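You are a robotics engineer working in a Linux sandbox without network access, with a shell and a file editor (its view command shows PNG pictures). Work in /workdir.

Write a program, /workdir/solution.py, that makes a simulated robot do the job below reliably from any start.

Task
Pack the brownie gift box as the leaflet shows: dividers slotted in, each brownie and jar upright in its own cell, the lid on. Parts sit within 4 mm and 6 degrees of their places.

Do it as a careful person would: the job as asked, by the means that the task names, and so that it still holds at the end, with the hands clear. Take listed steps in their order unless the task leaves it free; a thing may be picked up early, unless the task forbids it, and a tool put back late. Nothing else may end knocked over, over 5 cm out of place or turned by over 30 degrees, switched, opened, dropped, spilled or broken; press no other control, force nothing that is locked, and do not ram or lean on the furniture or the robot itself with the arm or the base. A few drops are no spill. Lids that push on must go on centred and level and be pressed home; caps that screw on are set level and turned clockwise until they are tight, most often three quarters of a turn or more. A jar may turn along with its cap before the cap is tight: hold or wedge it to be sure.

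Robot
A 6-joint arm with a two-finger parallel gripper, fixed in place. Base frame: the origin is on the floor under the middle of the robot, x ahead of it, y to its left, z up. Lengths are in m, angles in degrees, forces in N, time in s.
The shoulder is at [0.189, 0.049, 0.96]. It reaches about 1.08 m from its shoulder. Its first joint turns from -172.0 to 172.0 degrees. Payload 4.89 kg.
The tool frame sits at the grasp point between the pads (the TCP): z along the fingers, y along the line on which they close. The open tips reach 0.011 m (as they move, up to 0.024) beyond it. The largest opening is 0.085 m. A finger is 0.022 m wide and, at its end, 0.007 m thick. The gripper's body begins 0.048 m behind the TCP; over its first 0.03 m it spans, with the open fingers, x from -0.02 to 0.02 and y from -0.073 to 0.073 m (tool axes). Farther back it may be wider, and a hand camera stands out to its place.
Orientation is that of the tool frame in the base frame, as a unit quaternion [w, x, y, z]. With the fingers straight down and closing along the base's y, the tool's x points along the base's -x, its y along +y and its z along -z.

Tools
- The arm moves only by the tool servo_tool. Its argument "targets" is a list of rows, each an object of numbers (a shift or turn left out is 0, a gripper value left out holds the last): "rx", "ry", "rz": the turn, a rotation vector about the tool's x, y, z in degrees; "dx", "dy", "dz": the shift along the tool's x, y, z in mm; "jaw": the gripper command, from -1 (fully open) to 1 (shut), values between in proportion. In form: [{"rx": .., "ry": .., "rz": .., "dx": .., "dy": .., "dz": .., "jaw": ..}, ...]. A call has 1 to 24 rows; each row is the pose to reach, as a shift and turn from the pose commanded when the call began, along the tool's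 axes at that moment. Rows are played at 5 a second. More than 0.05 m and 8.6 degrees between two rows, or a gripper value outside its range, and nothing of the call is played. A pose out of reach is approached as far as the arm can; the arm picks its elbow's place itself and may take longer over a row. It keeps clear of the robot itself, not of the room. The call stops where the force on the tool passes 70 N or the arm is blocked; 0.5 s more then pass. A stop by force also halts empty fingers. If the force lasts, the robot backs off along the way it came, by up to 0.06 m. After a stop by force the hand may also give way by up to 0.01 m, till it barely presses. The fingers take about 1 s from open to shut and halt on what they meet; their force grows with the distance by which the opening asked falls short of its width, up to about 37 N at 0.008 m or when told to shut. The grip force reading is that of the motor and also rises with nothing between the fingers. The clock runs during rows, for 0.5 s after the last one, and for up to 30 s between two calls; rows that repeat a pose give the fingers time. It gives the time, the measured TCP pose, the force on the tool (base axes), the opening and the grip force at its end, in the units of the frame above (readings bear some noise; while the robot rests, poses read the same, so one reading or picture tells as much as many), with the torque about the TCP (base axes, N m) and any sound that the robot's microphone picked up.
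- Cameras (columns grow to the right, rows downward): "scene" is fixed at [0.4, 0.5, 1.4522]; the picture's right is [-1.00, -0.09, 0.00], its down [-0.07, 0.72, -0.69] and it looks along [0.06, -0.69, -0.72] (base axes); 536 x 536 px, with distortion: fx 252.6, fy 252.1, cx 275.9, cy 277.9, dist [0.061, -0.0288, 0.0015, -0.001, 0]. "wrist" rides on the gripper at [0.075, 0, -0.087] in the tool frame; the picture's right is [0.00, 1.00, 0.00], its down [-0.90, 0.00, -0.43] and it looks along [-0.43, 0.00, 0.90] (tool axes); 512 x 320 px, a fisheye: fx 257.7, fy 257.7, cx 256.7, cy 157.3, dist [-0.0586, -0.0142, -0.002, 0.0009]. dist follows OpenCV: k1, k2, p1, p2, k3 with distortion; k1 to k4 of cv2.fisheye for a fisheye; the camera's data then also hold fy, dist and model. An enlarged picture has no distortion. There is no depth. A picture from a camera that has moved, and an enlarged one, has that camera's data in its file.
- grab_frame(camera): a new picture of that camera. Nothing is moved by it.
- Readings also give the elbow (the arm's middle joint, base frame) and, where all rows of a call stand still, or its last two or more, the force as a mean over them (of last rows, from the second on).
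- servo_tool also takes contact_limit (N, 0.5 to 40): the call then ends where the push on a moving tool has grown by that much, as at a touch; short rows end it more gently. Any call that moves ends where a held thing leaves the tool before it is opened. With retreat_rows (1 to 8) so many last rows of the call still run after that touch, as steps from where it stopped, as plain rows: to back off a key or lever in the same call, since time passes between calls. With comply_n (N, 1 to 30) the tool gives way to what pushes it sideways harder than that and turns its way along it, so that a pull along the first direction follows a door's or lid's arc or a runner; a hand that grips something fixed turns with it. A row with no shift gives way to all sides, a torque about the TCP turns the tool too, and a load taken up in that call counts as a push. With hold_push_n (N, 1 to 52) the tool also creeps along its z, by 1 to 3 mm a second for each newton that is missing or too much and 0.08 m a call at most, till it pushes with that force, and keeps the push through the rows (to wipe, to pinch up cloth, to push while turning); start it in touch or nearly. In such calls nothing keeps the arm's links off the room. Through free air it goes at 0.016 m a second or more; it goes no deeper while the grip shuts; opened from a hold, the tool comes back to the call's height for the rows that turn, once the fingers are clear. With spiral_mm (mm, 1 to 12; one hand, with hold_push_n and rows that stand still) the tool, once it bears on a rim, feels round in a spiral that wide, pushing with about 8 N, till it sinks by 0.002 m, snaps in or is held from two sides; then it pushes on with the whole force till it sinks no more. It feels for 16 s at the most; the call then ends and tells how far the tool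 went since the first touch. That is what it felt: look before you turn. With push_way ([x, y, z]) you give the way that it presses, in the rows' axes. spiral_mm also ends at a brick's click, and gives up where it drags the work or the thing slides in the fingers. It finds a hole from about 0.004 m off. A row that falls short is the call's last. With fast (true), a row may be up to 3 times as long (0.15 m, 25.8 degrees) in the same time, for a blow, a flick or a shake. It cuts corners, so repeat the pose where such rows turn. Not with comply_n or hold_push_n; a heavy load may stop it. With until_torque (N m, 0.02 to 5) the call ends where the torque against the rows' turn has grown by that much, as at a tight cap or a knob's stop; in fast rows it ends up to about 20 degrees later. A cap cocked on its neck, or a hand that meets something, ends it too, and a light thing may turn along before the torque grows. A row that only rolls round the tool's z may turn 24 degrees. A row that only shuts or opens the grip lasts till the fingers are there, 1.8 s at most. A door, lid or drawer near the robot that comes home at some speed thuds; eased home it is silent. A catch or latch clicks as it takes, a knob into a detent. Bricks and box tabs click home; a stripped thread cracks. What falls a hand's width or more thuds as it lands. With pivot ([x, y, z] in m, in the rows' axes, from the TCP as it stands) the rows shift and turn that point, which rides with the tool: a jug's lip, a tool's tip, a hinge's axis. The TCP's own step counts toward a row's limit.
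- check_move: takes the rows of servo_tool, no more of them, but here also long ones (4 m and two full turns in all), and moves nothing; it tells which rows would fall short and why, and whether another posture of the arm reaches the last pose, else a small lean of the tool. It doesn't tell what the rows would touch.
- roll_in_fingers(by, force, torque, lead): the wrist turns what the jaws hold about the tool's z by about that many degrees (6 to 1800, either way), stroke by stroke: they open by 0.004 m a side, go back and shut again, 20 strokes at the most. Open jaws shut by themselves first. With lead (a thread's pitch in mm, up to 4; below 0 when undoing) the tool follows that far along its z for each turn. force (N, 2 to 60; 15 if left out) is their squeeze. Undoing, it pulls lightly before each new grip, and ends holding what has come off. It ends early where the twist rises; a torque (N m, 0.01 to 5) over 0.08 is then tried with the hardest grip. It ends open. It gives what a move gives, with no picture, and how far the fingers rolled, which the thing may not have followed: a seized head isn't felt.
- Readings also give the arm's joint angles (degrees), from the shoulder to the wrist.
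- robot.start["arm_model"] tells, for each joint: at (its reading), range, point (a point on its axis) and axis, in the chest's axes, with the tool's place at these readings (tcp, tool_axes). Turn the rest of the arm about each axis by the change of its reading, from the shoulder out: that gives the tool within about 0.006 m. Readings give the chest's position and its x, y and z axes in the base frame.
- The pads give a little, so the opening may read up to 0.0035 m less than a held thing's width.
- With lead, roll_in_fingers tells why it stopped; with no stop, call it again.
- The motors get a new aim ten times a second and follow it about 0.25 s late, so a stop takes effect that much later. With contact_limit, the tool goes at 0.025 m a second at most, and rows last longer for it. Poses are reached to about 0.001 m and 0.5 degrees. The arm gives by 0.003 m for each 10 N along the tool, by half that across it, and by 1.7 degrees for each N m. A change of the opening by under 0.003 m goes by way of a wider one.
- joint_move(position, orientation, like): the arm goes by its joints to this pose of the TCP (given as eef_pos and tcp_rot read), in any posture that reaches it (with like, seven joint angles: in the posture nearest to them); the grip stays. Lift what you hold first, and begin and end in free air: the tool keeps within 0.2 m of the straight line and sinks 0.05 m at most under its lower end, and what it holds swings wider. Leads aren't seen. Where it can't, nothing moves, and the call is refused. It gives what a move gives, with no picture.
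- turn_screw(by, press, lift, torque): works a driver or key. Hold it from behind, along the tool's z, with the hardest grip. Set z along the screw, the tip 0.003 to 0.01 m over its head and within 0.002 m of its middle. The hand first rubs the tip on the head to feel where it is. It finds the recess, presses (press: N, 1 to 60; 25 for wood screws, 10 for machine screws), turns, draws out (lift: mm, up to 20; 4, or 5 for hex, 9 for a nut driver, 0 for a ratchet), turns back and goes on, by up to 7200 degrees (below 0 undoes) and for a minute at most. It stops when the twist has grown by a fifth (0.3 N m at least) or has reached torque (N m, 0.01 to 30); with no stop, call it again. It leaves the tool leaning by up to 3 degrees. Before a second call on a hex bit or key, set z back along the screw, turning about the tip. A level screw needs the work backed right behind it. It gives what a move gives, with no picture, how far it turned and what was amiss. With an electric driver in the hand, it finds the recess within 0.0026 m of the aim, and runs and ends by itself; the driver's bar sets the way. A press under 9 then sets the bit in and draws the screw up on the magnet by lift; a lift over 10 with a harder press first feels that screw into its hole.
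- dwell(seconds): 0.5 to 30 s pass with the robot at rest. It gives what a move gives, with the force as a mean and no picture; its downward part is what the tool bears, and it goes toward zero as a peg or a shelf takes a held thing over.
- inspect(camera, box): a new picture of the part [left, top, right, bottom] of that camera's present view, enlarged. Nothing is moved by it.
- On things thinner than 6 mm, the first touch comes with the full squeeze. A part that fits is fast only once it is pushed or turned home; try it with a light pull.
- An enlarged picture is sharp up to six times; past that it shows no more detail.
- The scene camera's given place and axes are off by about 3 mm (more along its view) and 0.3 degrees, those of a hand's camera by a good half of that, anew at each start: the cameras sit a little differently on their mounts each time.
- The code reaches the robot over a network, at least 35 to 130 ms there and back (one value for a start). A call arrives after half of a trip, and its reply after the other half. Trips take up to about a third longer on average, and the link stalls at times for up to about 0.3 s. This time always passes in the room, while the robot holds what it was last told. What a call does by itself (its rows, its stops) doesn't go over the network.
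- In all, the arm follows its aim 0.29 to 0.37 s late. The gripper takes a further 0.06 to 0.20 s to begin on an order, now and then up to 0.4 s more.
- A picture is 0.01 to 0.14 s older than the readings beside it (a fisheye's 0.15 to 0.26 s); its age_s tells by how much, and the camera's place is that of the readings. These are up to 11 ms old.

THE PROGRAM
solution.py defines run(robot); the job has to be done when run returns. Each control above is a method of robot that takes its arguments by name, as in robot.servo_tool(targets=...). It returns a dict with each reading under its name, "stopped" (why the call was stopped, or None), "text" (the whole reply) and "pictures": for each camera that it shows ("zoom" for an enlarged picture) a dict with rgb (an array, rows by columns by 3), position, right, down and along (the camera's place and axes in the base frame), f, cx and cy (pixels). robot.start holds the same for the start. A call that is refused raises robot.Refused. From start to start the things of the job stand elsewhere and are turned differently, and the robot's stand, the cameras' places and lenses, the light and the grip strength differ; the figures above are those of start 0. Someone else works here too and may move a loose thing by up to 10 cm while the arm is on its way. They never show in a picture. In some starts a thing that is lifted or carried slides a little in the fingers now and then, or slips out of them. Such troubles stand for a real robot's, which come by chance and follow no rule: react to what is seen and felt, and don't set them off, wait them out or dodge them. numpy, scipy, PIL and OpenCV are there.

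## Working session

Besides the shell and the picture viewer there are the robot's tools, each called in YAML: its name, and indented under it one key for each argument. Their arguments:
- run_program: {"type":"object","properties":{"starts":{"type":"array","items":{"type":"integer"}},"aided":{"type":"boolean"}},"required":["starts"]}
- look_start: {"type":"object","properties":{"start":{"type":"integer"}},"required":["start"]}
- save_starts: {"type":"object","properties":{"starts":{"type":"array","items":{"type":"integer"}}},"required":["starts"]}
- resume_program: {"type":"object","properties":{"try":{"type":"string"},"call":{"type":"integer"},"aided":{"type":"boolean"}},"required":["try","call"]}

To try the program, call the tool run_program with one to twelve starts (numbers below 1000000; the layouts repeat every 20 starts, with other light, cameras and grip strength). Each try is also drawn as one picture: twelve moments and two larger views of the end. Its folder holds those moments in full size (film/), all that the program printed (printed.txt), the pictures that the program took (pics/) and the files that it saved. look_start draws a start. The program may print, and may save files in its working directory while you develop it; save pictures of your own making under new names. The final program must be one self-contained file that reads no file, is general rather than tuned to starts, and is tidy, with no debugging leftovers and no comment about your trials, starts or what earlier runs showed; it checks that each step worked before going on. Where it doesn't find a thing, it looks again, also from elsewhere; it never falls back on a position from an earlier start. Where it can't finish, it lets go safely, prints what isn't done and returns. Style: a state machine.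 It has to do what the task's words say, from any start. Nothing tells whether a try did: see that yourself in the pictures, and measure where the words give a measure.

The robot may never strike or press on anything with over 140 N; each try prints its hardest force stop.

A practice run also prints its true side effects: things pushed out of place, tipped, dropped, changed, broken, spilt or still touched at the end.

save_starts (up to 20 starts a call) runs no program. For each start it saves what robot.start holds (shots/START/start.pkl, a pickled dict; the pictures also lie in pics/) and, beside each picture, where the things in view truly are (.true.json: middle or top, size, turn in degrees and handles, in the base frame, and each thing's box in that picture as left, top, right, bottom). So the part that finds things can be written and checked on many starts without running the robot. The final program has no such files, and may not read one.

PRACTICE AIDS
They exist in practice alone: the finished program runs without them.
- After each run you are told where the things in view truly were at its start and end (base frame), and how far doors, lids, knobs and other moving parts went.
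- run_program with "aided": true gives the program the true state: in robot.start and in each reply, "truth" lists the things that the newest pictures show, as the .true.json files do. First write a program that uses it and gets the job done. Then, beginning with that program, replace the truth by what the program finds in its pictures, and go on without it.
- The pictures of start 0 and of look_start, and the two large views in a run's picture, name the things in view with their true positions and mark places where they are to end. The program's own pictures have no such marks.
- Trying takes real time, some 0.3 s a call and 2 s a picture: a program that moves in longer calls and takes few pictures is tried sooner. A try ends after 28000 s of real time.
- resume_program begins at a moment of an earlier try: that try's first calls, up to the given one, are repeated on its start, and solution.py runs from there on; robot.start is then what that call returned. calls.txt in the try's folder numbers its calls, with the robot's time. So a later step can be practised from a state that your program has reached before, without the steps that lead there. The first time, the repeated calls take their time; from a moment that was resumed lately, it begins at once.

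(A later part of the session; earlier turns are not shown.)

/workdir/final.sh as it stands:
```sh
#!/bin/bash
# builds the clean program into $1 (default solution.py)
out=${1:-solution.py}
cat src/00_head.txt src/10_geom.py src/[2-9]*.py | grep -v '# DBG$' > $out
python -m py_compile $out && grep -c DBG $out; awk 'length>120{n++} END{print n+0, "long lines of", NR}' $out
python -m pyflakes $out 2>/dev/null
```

resume_program:
  try: "045_start106"
  call: 152
  aided: true

```text
start 106: the program ran to its end; ended at 1327 s after 928 calls; force stops 0; side effects: none; picture: runs/053_start106/film.png
truly, at the start (base frame, m): long gold divider middle [0.612, 0.129, 0.762], turned 1.0 degrees; long gold divider middle [0.613, 0.093, 0.762], turned 1.0 degrees; short gold divider middle [0.614, 0.057, 0.762], turned 1.0 degrees; short gold divider middle [0.615, 0.021, 0.762], turned 1.0 degrees; short gold divider middle [0.616, -0.015, 0.762], turned 1.0 degrees; toffee sauce jar middle [0.518, -0.169, 0.757], turned -98.0 degrees; toffee sauce jar middle [0.66, -0.572, 0.763], turned -79.0 degrees; toffee brownie middle [0.55, -0.586, 0.759], turned 17.0 degrees; toffee brownie middle [0.491, -0.232, 0.755], turned -19.0 degrees; toffee brownie middle [0.528, -0.335, 0.758], turned 96.0 degrees; toffee brownie middle [0.478, -0.526, 0.755], turned 93.0 degrees; pistachio brownie middle [0.489, -0.437, 0.755], turned 1.0 degrees; pistachio brownie middle [0.829, -0.54, 0.761], turned 93.0 degrees; raspberry brownie middle [0.655, -0.446, 0.761], turned 8.0 degrees; raspberry brownie middle [0.752, -0.338, 0.76], turned 140.0 degrees; blondie middle [0.888, -0.606, 0.755], turned -164.0 degrees
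truly, at the end (base frame, m): long gold divider middle [0.635, -0.191, 0.765], turned 90.0 degrees; long gold divider middle [0.685, -0.19, 0.765], turned 90.0 degrees; short gold divider middle [0.66, -0.19, 0.765], turned 0.0 degrees; short gold divider middle [0.66, -0.241, 0.765], turned 0.0 degrees; short gold divider middle [0.66, -0.14, 0.765], turned 0.0 degrees; toffee sauce jar middle [0.661, -0.216, 0.765], turned -100.0 degrees; toffee sauce jar middle [0.658, -0.165, 0.765], turned -77.0 degrees; toffee brownie middle [0.658, -0.116, 0.763], turned 1.0 degrees; toffee brownie middle [0.61, -0.216, 0.763], turned 0.0 degrees; toffee brownie middle [0.662, -0.266, 0.763], turned 89.0 degrees; toffee brownie middle [0.709, -0.164, 0.763], turned -90.0 degrees; pistachio brownie middle [0.712, -0.214, 0.763], turned -1.0 degrees; pistachio brownie middle [0.61, -0.166, 0.763], turned -90.0 degrees; raspberry brownie middle [0.712, -0.113, 0.763], turned 0.0 degrees; raspberry brownie middle [0.613, -0.267, 0.763], turned 180.0 degrees; blondie middle [0.611, -0.116, 0.763], turned -90.0 degrees
The box is packed and its lid is on.
```

```bash
cd /workdir; grep -E "^(STAGED|SETBACK|SEAT|set_aside|search|scan_box|finish|give_up)|toppled" runs/053_start106/log.txt | cut -c1-150
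```

```text
SEAT 213 shor 1.0 0.7 0.0 0 
SEAT 248 jar 1.0 -1.4 0.7 0 
SEAT 279 jar 1.0 1.3 -0.6 0 
STAGED 7 7 [-20.8 -82.4  64.4] [ -1.6 180.    0.2]
SETBACK 297.9 carry toffee staged drop None [ 27. -11. 108.]
scan_box toffee #243
set_aside toffee #254
search toffee #262
SEAT 363 toff 0.8 -0.7 2.0 0 
STAGED 8 3 [-72.2 -53.2  65.5] [ -2.6 179.9  -4.1]
SETBACK 381.2 carry toffee staged drop None [-53. -24. 110.]
scan_box toffee #316
search toffee #319
      toppled [('jar', 0.28, -20, 95), ('brownie', 0.87, 54, 179)] [ 522.3 -266.4  739.9] [-109.6  142.7    0.8]
SEAT 466 toff 1.0 1.3 -0.3 0 
STAGED 9 8 [-20.9  -6.4  67.4] [114.  120.1 -17.7]
SETBACK 491.5 carry toffee staged drop None [ -5.  66. 110.]
scan_box toffee #405
set_aside toffee #416
search toffee #423
SEAT 589 toff 1.0 -1.4 -0.0 1 
set_aside toffee #490
SETBACK 625.4 locate toffee the part is not where it was None [ 183. -211.  116.]
scan_box toffee #504
search toffee #507
SETBACK 639.4 locate toffee the part is not where it was None [-109. -194.  117.]
scan_box toffee #517
search toffee #520
set_aside toffee #558
search toffee #565
STAGED 10 5 [-29.  -47.3  64.9] [  0. 180.   0.]
SETBACK 724.5 carry toffee staged drop None [  1. -75. 111.]
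scan_box toffee #585
set_aside toffee #596
search toffee #604
SEAT 794 toff 1.0 1.2 0.2 -1 
STAGED 11 8 [ 50.9 -25.   65.4] [ -0. 180.  -0.]
SETBACK 815.0 carry pistachio staged drop None [ 48. -26. 111.]
scan_box pistachio #655
SETBACK 830.9 grasp pistachio the fingers did not close on the part None [ 48. -19.  69.]
SEAT 837 pist 1.0 2.4 1.3 -1 
STAGED 12 8 [-51.9  25.   67.5] [  0. 170.  -0.]
SETBACK 859.2 carry pistachio staged drop None [-51.  26. 113.]
scan_box pistachio #693
set_aside pistachio #704
search pistachio #711
      toppled [('jar', 0.27, -21, 91), ('brownie', 0.74, 43, 90)] [ 468.4 -101.1  760.9] [ 126.9   -0.2 -127.3]
set_aside pistachio #757
set_aside pistachio #776
search pistachio #784
SEAT 1030 pist 0.9 0.7 -0.2 0 
STAGED 13 8 [50.3 75.  64.4] [  0. 180.  -0.]
SETBACK 1048.7 carry raspberry staged drop None [ 51.  75. 110.]
scan_box raspberry #835
SETBACK 1063.5 grasp raspberry the fingers did not close on the part None [46. 70. 67.]
SEAT 1070 rasp 0.8 2.5 -0.5 0 
STAGED 14 8 [-48.8 -75.   66.5] [  0. 180.  -0.]
SETBACK 1089.5 carry raspberry staged drop None [-49. -76. 112.]
scan_box raspberry #872
SETBACK 1104.9 grasp raspberry the fingers did not close on the part None [-54. -68.  66.]
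SEAT 1111 rasp 0.8 -3.2 1.2 0 
SEAT 1123 rasp 1.0 -1.4 -0.9 0 
STAGED 15 4 [  24.5 -104.5   66.3] [ -10.8 -179.6    0. ]
SETBACK 1142.2 carry blondie staged drop None [ 50. -72. 109.]
scan_box blondie #922
search blondie #925
SETBACK 1170.7 insert blondie the part did not go in stopped in row 6: the force on [ 51. -74.  88.]
set_aside blondie #947
search blondie #954
SEAT 1214 blon 1.0 0.1 0.4 0 
SETBACK 1221.1 locate blondie the part is not where it was None [ 63. 125. 117.]
scan_box blondie #996
search blondie #999
STAGED 16 8 [ 12.  -30.8  65.1] [ 93.9 100.1 -43.9]
SETBACK 1254.1 carry blondie staged drop None [-28.  47. 114.]
scan_box blondie #1022
set_aside blondie #1033
search blondie #1040
SEAT 1315 blon 0.9 2.7 -0.6 0 
SEAT 1327 blon 1.0 0.9 -0.2 0 
finish lid #1080
```

View /workdir/runs/053_start106/film.png

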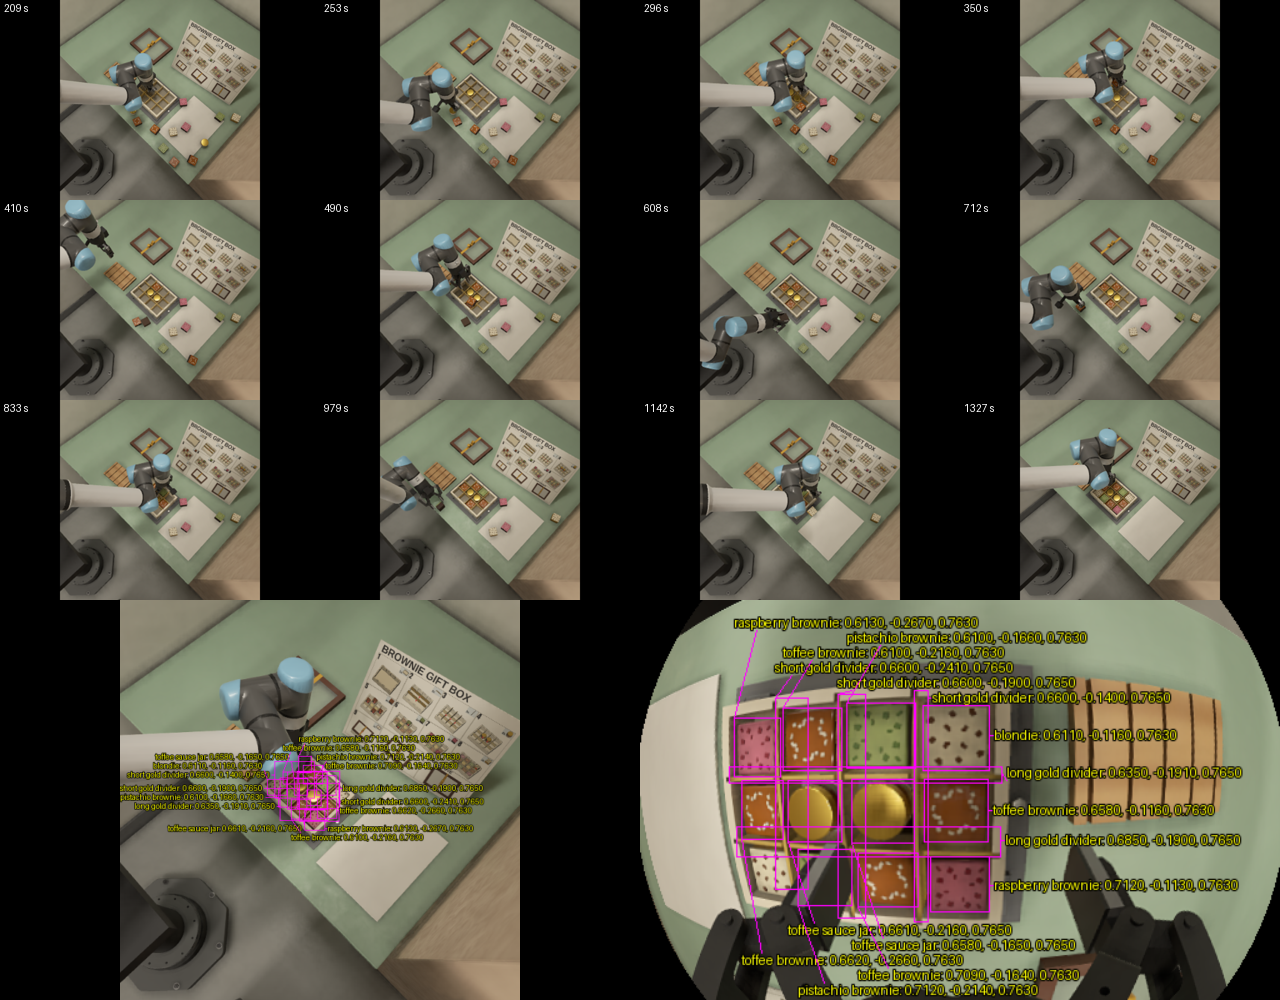

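```bash
cd /workdir && rm -rf src_054 && cp -r src src_054 && ./final.sh && awk 'length>120{print NR": "$0}' solution.py; grep -n "open(\|pickle\|truth\|print(" solution.py; grep -n "#" solution.py | grep -v "^[0-9]*:# ----" | cut -c1-150; python - <<'E'
import ast,re
s=open('/workdir/solution.py').read(); t=ast.parse(s)
names=[n.name for n in ast.walk(t) if isinstance(n,(ast.FunctionDef,ast.ClassDef))]+[x.id for n in t.body if isinstance(n,ast.Assign) for g in n.targets for x in ast.walk(g) if isinstance(x,ast.Name)]
print('unused:',[n for n in set(names) if len(re.findall(r'\b'+n+r'\b',s))<2])
E
sed -n 1,22p solution.py; cp solution.py final_054.py
```

```text
0
0 long lines of 2196
2187:            print("The hand could not be brought clear.")
2188:        print("Not done:", ", ".join(NAMES.get(step.kind, step.kind) for step in self.steps))
2191:        print("The box is packed and its lid is on.")
23:# A pose is a 4 x 4 matrix. Lengths are in metres and angles in degrees.
721:        self.misses = []  # tool poses at which the fingers got no hold
827:# The box frame lies in the middle of the rim: x across the box, away from the robot, y along it.
895:    play = 3.5 * MM  # by how much the opening may differ from a hold's width
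1412:            return saturation, None  # a side or the bottom, with at most a strip of topping
1696:MOST_SETBACKS, MOST_STATES = 12, 200  # for one step
1698:GIVE = 0.3 * MM  # by how much the arm gives for each newton along the tool
1734:    # ---- getting to know the table
1779:    # ---- one part after the other
1926:        inset = 25 * MM * isinstance(self.load, Divider)  # shows its end against the box's plain floor
2059:    # ---- setbacks and the end
2174:        if type(self.part) is Sweet and self.setbacks:  # it may not have been upright in the fingers
unused: []
"""Packs the brownie gift box: dividers, jars, brownies and lid, in the leaflet's order.

The hand camera finds and measures everything by fitting the things' edges to its pictures.
`Packer`, at the end of the file, is the state machine that does the job.
"""

import collections
import copy
import functools
import itertools

import cv2
import numpy as np
from scipy.ndimage import median_filter
from scipy.spatial.transform import Rotation

MM = 0.001
UP = np.array([0.0, 0, 1])
SIDES = [(side * np.eye(3)[axis], np.eye(3)[1 - axis]) for axis in (0, 1) for side in (1, -1)]


# ---------------------------------------------------------------- geometry
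```

run_program:
  starts: [111,112,113,114,115,116,118,119,122,125]

```text
start 111: the program ran to its end; ended at 753 s after 610 calls; force stops 0; side effects: none; picture: runs/054_start111/film.png
truly, at the start (base frame, m): long gold divider middle [0.557, 0.146, 0.762], turned -6.0 degrees; long gold divider middle [0.553, 0.111, 0.762], turned -6.0 degrees; short gold divider middle [0.549, 0.075, 0.762], turned -6.0 degrees; short gold divider middle [0.545, 0.039, 0.762], turned -6.0 degrees; short gold divider middle [0.541, 0.003, 0.762], turned -6.0 degrees; toffee sauce jar middle [0.738, -0.207, 0.757], turned -159.0 degrees; toffee sauce jar middle [0.746, -0.619, 0.757], turned 89.0 degrees; toffee brownie middle [0.586, -0.337, 0.76], turned -10.0 degrees; toffee brownie middle [0.52, -0.443, 0.761], turned 96.0 degrees; toffee brownie middle [0.437, -0.474, 0.755], turned 95.0 degrees; toffee brownie middle [0.483, -0.241, 0.757], turned -59.0 degrees; pistachio brownie middle [0.538, -0.581, 0.76], turned 74.0 degrees; pistachio brownie middle [0.741, -0.397, 0.761], turned -14.0 degrees; raspberry brownie middle [0.629, -0.617, 0.755], turned 80.0 degrees; raspberry brownie middle [0.603, -0.557, 0.761], turned 5.0 degrees; blondie middle [0.879, -0.546, 0.755], turned -171.0 degrees
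truly, at the end (base frame, m): long gold divider middle [0.585, -0.19, 0.765], turned -90.0 degrees; long gold divider middle [0.635, -0.189, 0.765], turned -90.0 degrees; short gold divider middle [0.609, -0.189, 0.765], turned 0.0 degrees; short gold divider middle [0.61, -0.24, 0.765], turned 0.0 degrees; short gold divider middle [0.61, -0.14, 0.765], turned 0.0 degrees; toffee sauce jar middle [0.61, -0.165, 0.765], turned -160.0 degrees; toffee sauce jar middle [0.612, -0.215, 0.765], turned 82.0 degrees; toffee brownie middle [0.609, -0.265, 0.763], turned 0.0 degrees; toffee brownie middle [0.56, -0.215, 0.763], turned 89.0 degrees; toffee brownie middle [0.662, -0.165, 0.763], turned 91.0 degrees; toffee brownie middle [0.612, -0.114, 0.763], turned 0.0 degrees; pistachio brownie middle [0.56, -0.165, 0.763], turned 0.0 degrees; pistachio brownie middle [0.661, -0.215, 0.763], turned 0.0 degrees; raspberry brownie middle [0.559, -0.264, 0.763], turned 90.0 degrees; raspberry brownie middle [0.66, -0.115, 0.763], turned 0.0 degrees; blondie middle [0.561, -0.115, 0.763], turned 179.0 degrees
The box is packed and its lid is on.

start 112: the program ran to its end; ended at 823 s after 672 calls; force stops 0; side effects: none; picture: runs/054_start112/film.png
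truly, at the start (base frame, m): long gold divider middle [0.464, 0.275, 0.762], turned 7.0 degrees; long gold divider middle [0.468, 0.24, 0.762], turned 7.0 degrees; short gold divider middle [0.473, 0.204, 0.762], turned 7.0 degrees; short gold divider middle [0.477, 0.168, 0.762], turned 7.0 degrees; short gold divider middle [0.481, 0.132, 0.762], turned 7.0 degrees; toffee sauce jar middle [0.494, -0.363, 0.763], turned 1.0 degrees; toffee sauce jar middle [0.356, -0.007, 0.757], turned -62.0 degrees; toffee brownie middle [0.358, -0.473, 0.755], turned 100.0 degrees; toffee brownie middle [0.637, -0.248, 0.761], turned 65.0 degrees; toffee brownie middle [0.724, -0.453, 0.755], turned -54.0 degrees; toffee brownie middle [0.493, -0.299, 0.761], turned 77.0 degrees; pistachio brownie middle [0.673, 0.011, 0.755], turned -119.0 degrees; pistachio brownie middle [0.539, -0.192, 0.761], turned -24.0 degrees; raspberry brownie middle [0.336, -0.214, 0.755], turned -120.0 degrees; raspberry brownie middle [0.63, -0.46, 0.755], turned 85.0 degrees; blondie middle [0.673, -0.066, 0.755], turned -126.0 degrees
truly, at the end (base frame, m): long gold divider middle [0.485, -0.041, 0.765], turned 90.0 degrees; long gold divider middle [0.535, -0.041, 0.765], turned 90.0 degrees; short gold divider middle [0.51, -0.041, 0.765], turned 0.0 degrees; short gold divider middle [0.51, -0.091, 0.765], turned 0.0 degrees; short gold divider middle [0.511, 0.009, 0.765], turned 0.0 degrees; toffee sauce jar middle [0.51, -0.016, 0.765], turned 4.0 degrees; toffee sauce jar middle [0.51, -0.066, 0.765], turned -44.0 degrees; toffee brownie middle [0.51, -0.115, 0.763], turned 90.0 degrees; toffee brownie middle [0.461, -0.065, 0.763], turned -4.0 degrees; toffee brownie middle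 [0.511, 0.034, 0.763], turned -89.0 degrees; toffee brownie middle [0.56, -0.017, 0.763], turned 91.0 degrees; pistachio brownie middle [0.562, -0.066, 0.763], turned -90.0 degrees; pistachio brownie middle [0.461, -0.015, 0.763], turned -92.0 degrees; raspberry brownie middle [0.561, 0.034, 0.763], turned -93.0 degrees; raspberry brownie middle [0.459, -0.115, 0.763], turned 91.0 degrees; blondie middle [0.561, -0.117, 0.763], turned -90.0 degrees
The box is packed and its lid is on.

start 113: the program ran to its end; ended at 899 s after 734 calls; force stops 0; side effects: none; picture: runs/054_start113/film.png
truly, at the start (base frame, m): long gold divider middle [0.522, 0.231, 0.762], turned -4.0 degrees; long gold divider middle [0.52, 0.195, 0.762], turned -4.0 degrees; short gold divider middle [0.517, 0.159, 0.762], turned -4.0 degrees; short gold divider middle [0.515, 0.123, 0.762], turned -4.0 degrees; short gold divider middle [0.512, 0.087, 0.762], turned -4.0 degrees; toffee sauce jar middle [0.781, -0.061, 0.757], turned -18.0 degrees; toffee sauce jar middle [0.607, -0.516, 0.757], turned -47.0 degrees; toffee brownie middle [0.441, -0.473, 0.755], turned -179.0 degrees; toffee brownie middle [0.449, -0.404, 0.755], turned 170.0 degrees; toffee brownie middle [0.72, -0.382, 0.761], turned -119.0 degrees; toffee brownie middle [0.443, -0.181, 0.755], turned 171.0 degrees; pistachio brownie middle [0.449, -0.077, 0.755], turned -66.0 degrees; pistachio brownie middle [0.76, -0.194, 0.755], turned -92.0 degrees; raspberry brownie middle [0.451, -0.286, 0.755], turned -171.0 degrees; raspberry brownie middle [0.765, -0.294, 0.761], turned 43.0 degrees; blondie middle [0.685, -0.474, 0.761], turned -12.0 degrees
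truly, at the end (base frame, m): long gold divider middle [0.586, -0.09, 0.765], turned -90.0 degrees; long gold divider middle [0.636, -0.09, 0.765], turned -90.0 degrees; short gold divider middle [0.611, -0.09, 0.765], turned 0.0 degrees; short gold divider middle [0.611, -0.14, 0.765], turned 0.0 degrees; short gold divider middle [0.611, -0.04, 0.765], turned 0.0 degrees; toffee sauce jar middle [0.611, -0.064, 0.765], turned 71.0 degrees; toffee sauce jar middle [0.611, -0.116, 0.765], turned -42.0 degrees; toffee brownie middle [0.611, -0.165, 0.763], turned -180.0 degrees; toffee brownie middle [0.561, -0.115, 0.763], turned 180.0 degrees; toffee brownie middle [0.61, -0.015, 0.763], turned -90.0 degrees; toffee brownie middle [0.66, -0.065, 0.763], turned -180.0 degrees; pistachio brownie middle [0.559, -0.065, 0.763], turned -90.0 degrees; pistachio brownie middle [0.66, -0.115, 0.763], turned -90.0 degrees; raspberry brownie middle [0.66, -0.013, 0.763], turned 180.0 degrees; raspberry brownie middle [0.56, -0.166, 0.763], turned 0.0 degrees; blondie middle [0.662, -0.164, 0.763], turned 0.0 degrees
The box is packed and its lid is on.

start 114: the program ran to its end; ended at 655 s after 448 calls; force stops 0; side effects: none; picture: runs/054_start114/film.png
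truly, at the start (base frame, m): long gold divider middle [0.478, 0.176, 0.762], turned 3.0 degrees; long gold divider middle [0.48, 0.14, 0.762], turned 3.0 degrees; short gold divider middle [0.482, 0.104, 0.762], turned 3.0 degrees; short gold divider middle [0.484, 0.069, 0.762], turned 3.0 degrees; short gold divider middle [0.486, 0.033, 0.762], turned 3.0 degrees; toffee sauce jar middle [0.417, -0.242, 0.757], turned -34.0 degrees; toffee sauce jar middle [0.653, -0.486, 0.763], turned -176.0 degrees; toffee brownie middle [0.393, -0.327, 0.755], turned -21.0 degrees; toffee brownie middle [0.404, -0.169, 0.755], turned -155.0 degrees; toffee brownie middle [0.586, -0.53, 0.76], turned 9.0 degrees; toffee brownie middle [0.789, -0.553, 0.755], turned 128.0 degrees; pistachio brownie middle [0.554, -0.412, 0.761], turned 11.0 degrees; pistachio brownie middle [0.634, -0.293, 0.76], turned 14.0 degrees; raspberry brownie middle [0.708, -0.374, 0.761], turned 49.0 degrees; raspberry brownie middle [0.745, -0.083, 0.755], turned 162.0 degrees; blondie middle [0.719, -0.165, 0.755], turned 147.0 degrees
truly, at the end (base frame, m): long gold divider middle [0.437, -0.102, 0.741], turned 90.0 degrees; long gold divider middle [0.559, -0.244, 0.787], turned 0.0 degrees; short gold divider middle [0.482, 0.104, 0.762], turned 3.0 degrees; short gold divider middle [0.484, 0.069, 0.762], turned 3.0 degrees; short gold divider middle [0.486, 0.033, 0.762], turned 3.0 degrees; toffee sauce jar middle [0.4, -0.242, 0.757], turned -33.0 degrees; toffee sauce jar middle [0.664, -0.502, 0.763], turned -170.0 degrees; toffee brownie middle [0.389, -0.327, 0.755], turned -17.0 degrees; toffee brownie middle [0.393, -0.168, 0.755], turned -164.0 degrees; toffee brownie middle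 [0.601, -0.554, 0.76], turned 6.0 degrees; toffee brownie middle [0.789, -0.553, 0.755], turned 128.0 degrees; pistachio brownie middle [0.558, -0.439, 0.761], turned 17.0 degrees; pistachio brownie middle [0.63, -0.299, 0.758], turned 15.0 degrees; raspberry brownie middle [0.707, -0.384, 0.761], turned 56.0 degrees; raspberry brownie middle [0.745, -0.083, 0.755], turned 162.0 degrees; blondie middle [0.719, -0.165, 0.755], turned 147.0 degrees
Not done: long divider, long divider, short divider, short divider, short divider, jar, jar, toffee brownie, toffee brownie, toffee brownie, toffee brownie, pistachio brownie, pistachio brownie, raspberry brownie, raspberry brownie, blondie, blondie, lid

start 115: the program ran to its end; ended at 776 s after 650 calls; force stops 0; side effects: none; picture: runs/054_start115/film.png
truly, at the start (base frame, m): long gold divider middle [0.578, 0.253, 0.762], turned -6.0 degrees; long gold divider middle [0.575, 0.217, 0.762], turned -6.0 degrees; short gold divider middle [0.571, 0.182, 0.762], turned -6.0 degrees; short gold divider middle [0.568, 0.146, 0.762], turned -6.0 degrees; short gold divider middle [0.564, 0.11, 0.762], turned -6.0 degrees; toffee sauce jar middle [0.674, -0.354, 0.763], turned 112.0 degrees; toffee sauce jar middle [0.808, -0.16, 0.757], turned 52.0 degrees; toffee brownie middle [0.896, -0.509, 0.755], turned -40.0 degrees; toffee brownie middle [0.508, -0.036, 0.755], turned -4.0 degrees; toffee brownie middle [0.505, -0.25, 0.758], turned -21.0 degrees; toffee brownie middle [0.616, -0.512, 0.755], turned 134.0 degrees; pistachio brownie middle [0.649, -0.26, 0.761], turned -165.0 degrees; pistachio brownie middle [0.508, -0.499, 0.755], turned -129.0 degrees; raspberry brownie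 middle [0.718, -0.509, 0.755], turned 168.0 degrees; raspberry brownie middle [0.536, -0.118, 0.757], turned -169.0 degrees; blondie middle [0.793, -0.302, 0.761], turned 11.0 degrees
truly, at the end (base frame, m): long gold divider middle [0.636, -0.089, 0.765], turned -90.0 degrees; long gold divider middle [0.686, -0.089, 0.765], turned -90.0 degrees; short gold divider middle [0.661, -0.139, 0.765], turned 0.0 degrees; short gold divider middle [0.662, -0.04, 0.765], turned 0.0 degrees; toffee sauce jar middle [0.662, -0.064, 0.765], turned 109.0 degrees; toffee sauce jar middle [0.662, -0.113, 0.765], turned 54.0 degrees; toffee brownie middle [0.659, -0.018, 0.763], turned -91.0 degrees; toffee brownie middle [0.712, -0.064, 0.763], turned 0.0 degrees; toffee brownie middle [0.611, -0.114, 0.763], turned -1.0 degrees; toffee brownie middle [0.661, -0.165, 0.763], turned 90.0 degrees; pistachio brownie middle [0.712, -0.114, 0.763], turned -178.0 degrees; pistachio brownie middle [0.612, -0.064, 0.763], turned -2.0 degrees; raspberry brownie middle [0.611, -0.162, 0.763], turned 177.0 degrees; raspberry brownie middle [0.712, -0.014, 0.763], turned 180.0 degrees; blondie middle [0.612, -0.014, 0.763], turned -2.0 degrees; blondie middle [0.711, -0.164, 0.763], turned -178.0 degrees
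The box is packed and its lid is on.

start 116: the program ran to its end; ended at 737 s after 637 calls; force stops 0; side effects: none; picture: runs/054_start116/film.png
truly, at the start (base frame, m): long gold divider middle [0.625, 0.198, 0.762], turned 8.0 degrees; long gold divider middle [0.631, 0.162, 0.762], turned 8.0 degrees; short gold divider middle [0.636, 0.126, 0.762], turned 8.0 degrees; short gold divider middle [0.641, 0.091, 0.762], turned 8.0 degrees; short gold divider middle [0.646, 0.055, 0.762], turned 8.0 degrees; toffee sauce jar middle [0.884, -0.544, 0.757], turned 166.0 degrees; toffee sauce jar middle [0.491, -0.062, 0.757], turned -75.0 degrees; toffee brownie middle [0.598, -0.429, 0.761], turned -53.0 degrees; toffee brownie middle [0.729, -0.36, 0.761], turned -158.0 degrees; toffee brownie middle [0.504, -0.154, 0.755], turned -178.0 degrees; toffee brownie middle [0.653, -0.301, 0.761], turned 46.0 degrees; pistachio brownie middle [0.508, -0.225, 0.755], turned 116.0 degrees; pistachio brownie middle [0.786, -0.56, 0.755], turned 94.0 degrees; raspberry brownie middle [0.796, -0.357, 0.761], turned -172.0 degrees; raspberry brownie middle [0.792, -0.451, 0.761], turned -149.0 degrees; blondie middle [0.811, -0.251, 0.755], turned 81.0 degrees
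truly, at the end (base frame, m): long gold divider middle [0.635, -0.14, 0.765], turned 90.0 degrees; long gold divider middle [0.685, -0.14, 0.765], turned 90.0 degrees; short gold divider middle [0.66, -0.14, 0.765], turned 0.0 degrees; short gold divider middle [0.66, -0.19, 0.765], turned 0.0 degrees; short gold divider middle [0.661, -0.091, 0.765], turned 0.0 degrees; toffee sauce jar middle [0.659, -0.165, 0.765], turned -20.0 degrees; toffee sauce jar middle [0.659, -0.115, 0.765], turned -78.0 degrees; toffee brownie middle [0.662, -0.066, 0.763], turned -2.0 degrees; toffee brownie middle [0.61, -0.164, 0.763], turned -178.0 degrees; toffee brownie middle [0.71, -0.115, 0.763], turned 180.0 degrees; toffee brownie middle [0.658, -0.215, 0.763], turned 1.0 degrees; pistachio brownie middle [0.711, -0.166, 0.763], turned 93.0 degrees; pistachio brownie middle [0.611, -0.113, 0.763], turned -180.0 degrees; raspberry brownie middle [0.711, -0.067, 0.763], turned 179.0 degrees; raspberry brownie middle [0.608, -0.212, 0.763], turned 180.0 degrees; blondie middle [0.71, -0.217, 0.763], turned 89.0 degrees
The box is packed and its lid is on.

start 118: the program ran to its end; ended at 831 s after 692 calls; force stops 0; side effects: none; picture: runs/054_start118/film.png
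truly, at the start (base frame, m): long gold divider middle [0.581, 0.279, 0.762], turned 34.0 degrees; long gold divider middle [0.601, 0.249, 0.762], turned 34.0 degrees; short gold divider middle [0.622, 0.22, 0.762], turned 34.0 degrees; short gold divider middle [0.642, 0.19, 0.762], turned 34.0 degrees; short gold divider middle [0.662, 0.16, 0.762], turned 34.0 degrees; toffee sauce jar middle [0.486, -0.247, 0.757], turned 48.0 degrees; toffee sauce jar middle [0.643, -0.219, 0.763], turned -95.0 degrees; toffee brownie middle [0.57, -0.458, 0.755], turned 172.0 degrees; toffee brownie middle [0.5, 0.044, 0.755], turned 129.0 degrees; toffee brownie middle [0.5, -0.469, 0.755], turned -61.0 degrees; toffee brownie middle [0.83, -0.347, 0.761], turned 41.0 degrees; pistachio brownie middle [0.753, -0.284, 0.761], turned 89.0 degrees; pistachio brownie middle [0.528, -0.359, 0.76], turned 90.0 degrees; raspberry brownie middle [0.571, -0.268, 0.761], turned 93.0 degrees; raspberry brownie middle [0.501, -0.107, 0.755], turned -145.0 degrees; blondie middle [0.89, -0.43, 0.755], turned 58.0 degrees
truly, at the end (base frame, m): long gold divider middle [0.636, -0.04, 0.765], turned 90.0 degrees; long gold divider middle [0.686, -0.04, 0.765], turned 90.0 degrees; short gold divider middle [0.661, -0.04, 0.765], turned 0.0 degrees; short gold divider middle [0.661, -0.089, 0.765], turned 0.0 degrees; short gold divider middle [0.661, 0.01, 0.765], turned 0.0 degrees; toffee sauce jar middle [0.661, -0.064, 0.765], turned 138.0 degrees; toffee sauce jar middle [0.662, -0.014, 0.765], turned -99.0 degrees; toffee brownie middle [0.661, 0.035, 0.763], turned -180.0 degrees; toffee brownie middle [0.712, -0.016, 0.763], turned 91.0 degrees; toffee brownie middle [0.66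, -0.115, 0.763], turned -90.0 degrees; toffee brownie middle [0.611, -0.065, 0.763], turned 0.0 degrees; pistachio brownie middle [0.712, -0.065, 0.763], turned 88.0 degrees; pistachio brownie middle [0.612, -0.015, 0.763], turned 90.0 degrees; raspberry brownie middle [0.711, 0.035, 0.763], turned 90.0 degrees; raspberry brownie middle [0.611, -0.114, 0.763], turned -180.0 degrees; blondie middle [0.612, 0.036, 0.763], turned 90.0 degrees
The box is packed and its lid is on.

start 119: the program ran to its end; ended at 705 s after 587 calls; force stops 0; side effects: none; picture: runs/054_start119/film.png
truly, at the start (base frame, m): long gold divider middle [0.536, 0.181, 0.762], turned 20.0 degrees; long gold divider middle [0.548, 0.147, 0.762], turned 20.0 degrees; short gold divider middle [0.561, 0.114, 0.762], turned 20.0 degrees; short gold divider middle [0.574, 0.08, 0.762], turned 20.0 degrees; short gold divider middle [0.586, 0.046, 0.762], turned 20.0 degrees; toffee sauce jar middle [0.781, -0.351, 0.763], turned -95.0 degrees; toffee sauce jar middle [0.611, -0.555, 0.757], turned 121.0 degrees; toffee brownie middle [0.504, -0.538, 0.759], turned -178.0 degrees; toffee brownie middle [0.473, -0.146, 0.755], turned -12.0 degrees; toffee brownie middle [0.796, -0.088, 0.755], turned -119.0 degrees; toffee brownie middle [0.741, -0.475, 0.761], turned -158.0 degrees; pistachio brownie middle [0.792, -0.221, 0.755], turned 71.0 degrees; pistachio brownie middle [0.468, -0.439, 0.758], turned -102.0 degrees; raspberry brownie middle [0.465, -0.251, 0.755], turned -13.0 degrees; raspberry brownie middle [0.596, -0.308, 0.761], turned 75.0 degrees; blondie middle [0.601, -0.481, 0.761], turned 90.0 degrees
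truly, at the end (base frame, m): long gold divider middle [0.584, -0.139, 0.765], turned 90.0 degrees; long gold divider middle [0.634, -0.14, 0.765], turned 90.0 degrees; short gold divider middle [0.609, -0.139, 0.765], turned 0.0 degrees; short gold divider middle [0.61, -0.189, 0.765], turned 0.0 degrees; short gold divider middle [0.61, -0.09, 0.765], turned 0.0 degrees; toffee sauce jar middle [0.61, -0.114, 0.765], turned -96.0 degrees; toffee sauce jar middle [0.61, -0.163, 0.765], turned 119.0 degrees; toffee brownie middle [0.61, -0.215, 0.763], turned -180.0 degrees; toffee brownie middle [0.66, -0.115, 0.763], turned -1.0 degrees; toffee brownie middle [0.609, -0.066, 0.763], turned 179.0 degrees; toffee brownie middle [0.559, -0.164, 0.763], turned -180.0 degrees; pistachio brownie middle [0.561, -0.114, 0.763], turned 90.0 degrees; pistachio brownie middle [0.66, -0.166, 0.763], turned -90.0 degrees; raspberry brownie middle [0.659, -0.065, 0.763], turned 0.0 degrees; raspberry brownie middle [0.559, -0.214, 0.763], turned 89.0 degrees; blondie middle [0.659, -0.214, 0.763], turned 90.0 degrees
The box is packed and its lid is on.

start 122: the program ran to its end; ended at 708 s after 596 calls; force stops 0; side effects: none; picture: runs/054_start122/film.png
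truly, at the start (base frame, m): long gold divider middle [0.591, 0.229, 0.762], turned -18.0 degrees; long gold divider middle [0.58, 0.194, 0.762], turned -18.0 degrees; short gold divider middle [0.569, 0.16, 0.762], turned -18.0 degrees; short gold divider middle [0.558, 0.126, 0.762], turned -18.0 degrees; short gold divider middle [0.547, 0.091, 0.762], turned -18.0 degrees; toffee sauce jar middle [0.761, -0.093, 0.757], turned 4.0 degrees; toffee sauce jar middle [0.547, -0.521, 0.757], turned 62.0 degrees; toffee brownie middle [0.443, -0.272, 0.755], turned -99.0 degrees; toffee brownie middle [0.457, 0.004, 0.755], turned 164.0 degrees; toffee brownie middle [0.791, -0.299, 0.76], turned 95.0 degrees; toffee brownie middle [0.452, -0.502, 0.755], turned 49.0 degrees; pistachio brownie middle [0.448, -0.15, 0.755], turned -164.0 degrees; pistachio brownie middle [0.48, -0.357, 0.76], turned -144.0 degrees; raspberry brownie middle [0.9, -0.474, 0.755], turned -172.0 degrees; raspberry brownie middle [0.669, -0.432, 0.761], turned 69.0 degrees; blondie middle [0.549, -0.283, 0.761], turned -102.0 degrees
truly, at the end (base frame, m): long gold divider middle [0.586, -0.09, 0.765], turned -90.0 degrees; long gold divider middle [0.636, -0.091, 0.765], turned -90.0 degrees; short gold divider middle [0.611, -0.091, 0.765], turned 0.0 degrees; short gold divider middle [0.61, -0.141, 0.765], turned 0.0 degrees; short gold divider middle [0.611, -0.041, 0.765], turned -1.0 degrees; toffee sauce jar middle [0.611, -0.065, 0.765], turned 3.0 degrees; toffee sauce jar middle [0.611, -0.116, 0.765], turned 59.0 degrees; toffee brownie middle [0.561, -0.115, 0.763], turned -91.0 degrees; toffee brownie middle [0.611, -0.015, 0.763], turned 90.0 degrees; toffee brownie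 middle [0.661, -0.066, 0.763], turned 90.0 degrees; toffee brownie middle [0.611, -0.164, 0.763], turned 89.0 degrees; pistachio brownie middle [0.66, -0.115, 0.763], turned -179.0 degrees; pistachio brownie middle [0.561, -0.065, 0.763], turned 179.0 degrees; raspberry brownie middle [0.56, -0.164, 0.763], turned 177.0 degrees; raspberry brownie middle [0.661, -0.016, 0.763], turned 90.0 degrees; blondie middle [0.562, -0.015, 0.763], turned -90.0 degrees
The box is packed and its lid is on.

start 125: the program ran to its end; ended at 688 s after 606 calls; force stops 0; side effects: none; picture: runs/054_start125/film.png
truly, at the start (base frame, m): long gold divider middle [0.491, 0.219, 0.762], turned 4.0 degrees; long gold divider middle [0.493, 0.183, 0.762], turned 4.0 degrees; short gold divider middle [0.496, 0.147, 0.762], turned 4.0 degrees; short gold divider middle [0.499, 0.111, 0.762], turned 4.0 degrees; short gold divider middle [0.502, 0.076, 0.762], turned 4.0 degrees; toffee sauce jar middle [0.534, -0.497, 0.763], turned -89.0 degrees; toffee sauce jar middle [0.517, -0.378, 0.763], turned 58.0 degrees; toffee brownie middle [0.398, -0.382, 0.755], turned -39.0 degrees; toffee brownie middle [0.401, -0.276, 0.755], turned -98.0 degrees; toffee brownie middle [0.395, -0.205, 0.755], turned -66.0 degrees; toffee brownie middle [0.592, -0.576, 0.755], turned 97.0 degrees; pistachio brownie middle [0.509, -0.569, 0.755], turned 18.0 degrees; pistachio brownie middle [0.383, -0.472, 0.755], turned -24.0 degrees; raspberry brownie middle [0.703, -0.567, 0.755], turned -156.0 degrees; raspberry brownie middle [0.638, -0.479, 0.761], turned 76.0 degrees; blondie middle [0.84, -0.483, 0.755], turned 25.0 degrees
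truly, at the end (base frame, m): long gold divider middle [0.535, -0.139, 0.765], turned 90.0 degrees; long gold divider middle [0.585, -0.14, 0.765], turned 90.0 degrees; short gold divider middle [0.559, -0.19, 0.765], turned 0.0 degrees; short gold divider middle [0.56, -0.089, 0.765], turned 0.0 degrees; toffee sauce jar middle [0.56, -0.164, 0.765], turned -94.0 degrees; toffee sauce jar middle [0.56, -0.114, 0.765], turned 55.0 degrees; toffee brownie middle [0.561, -0.064, 0.763], turned -88.0 degrees; toffee brownie middle [0.611, -0.116, 0.763], turned -90.0 degrees; toffee brownie middle [0.51, -0.163, 0.763], turned -92.0 degrees; toffee brownie middle [0.558, -0.214, 0.763], turned 90.0 degrees; pistachio brownie middle [0.51, -0.114, 0.763], turned 87.0 degrees; pistachio brownie middle [0.609, -0.166, 0.763], turned 0.0 degrees; raspberry brownie middle [0.51, -0.213, 0.763], turned -179.0 degrees; raspberry brownie middle [0.609, -0.065, 0.763], turned 90.0 degrees; blondie middle [0.51, -0.065, 0.763], turned 0.0 degrees; blondie middle [0.611, -0.215, 0.763], turned 180.0 degrees
The box is packed and its lid is on.
```

```bash
cd /workdir && python ends.py 054 && cat ends.py | head -30; ls runs/054_start114; ls runs/054_start114/pics | wc -l; head -5 runs/054_start114/calls.txt
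```

```text
import sys,glob,os,re,cv2,numpy as np; from dev import sheet; from PIL import Image
ims=[]
num=lambda p:int(re.match(r'\d+',os.path.basename(p)).group())
rd=lambda p,s:cv2.resize(np.array(Image.open(p).convert('RGB')),(s,s),interpolation=cv2.INTER_AREA)
for r in sorted(glob.glob(f'runs/{sys.argv[1]}*')):
    film=sorted(glob.glob(r+'/film/*.png'),key=num); pics=sorted(glob.glob(r+'/pics/*.png'),key=num)
    im=np.hstack([rd(film[0],270),rd(film[-1],270),rd(pics[-1],270)]).copy(); cv2.putText(im,r.split('start')[1],(5,22),0,.8,(255,0,0),2); ims.append(im)
sheet(ims,'v/a.png',2,1)
calls.txt
film
film.png
pics
printed.txt
solution.py
166
1 4.8 s check_move
2 7.7 s servo_tool
3 7.8 s inspect
4 8.0 s grab_frame
5 8.3 s check_move
```

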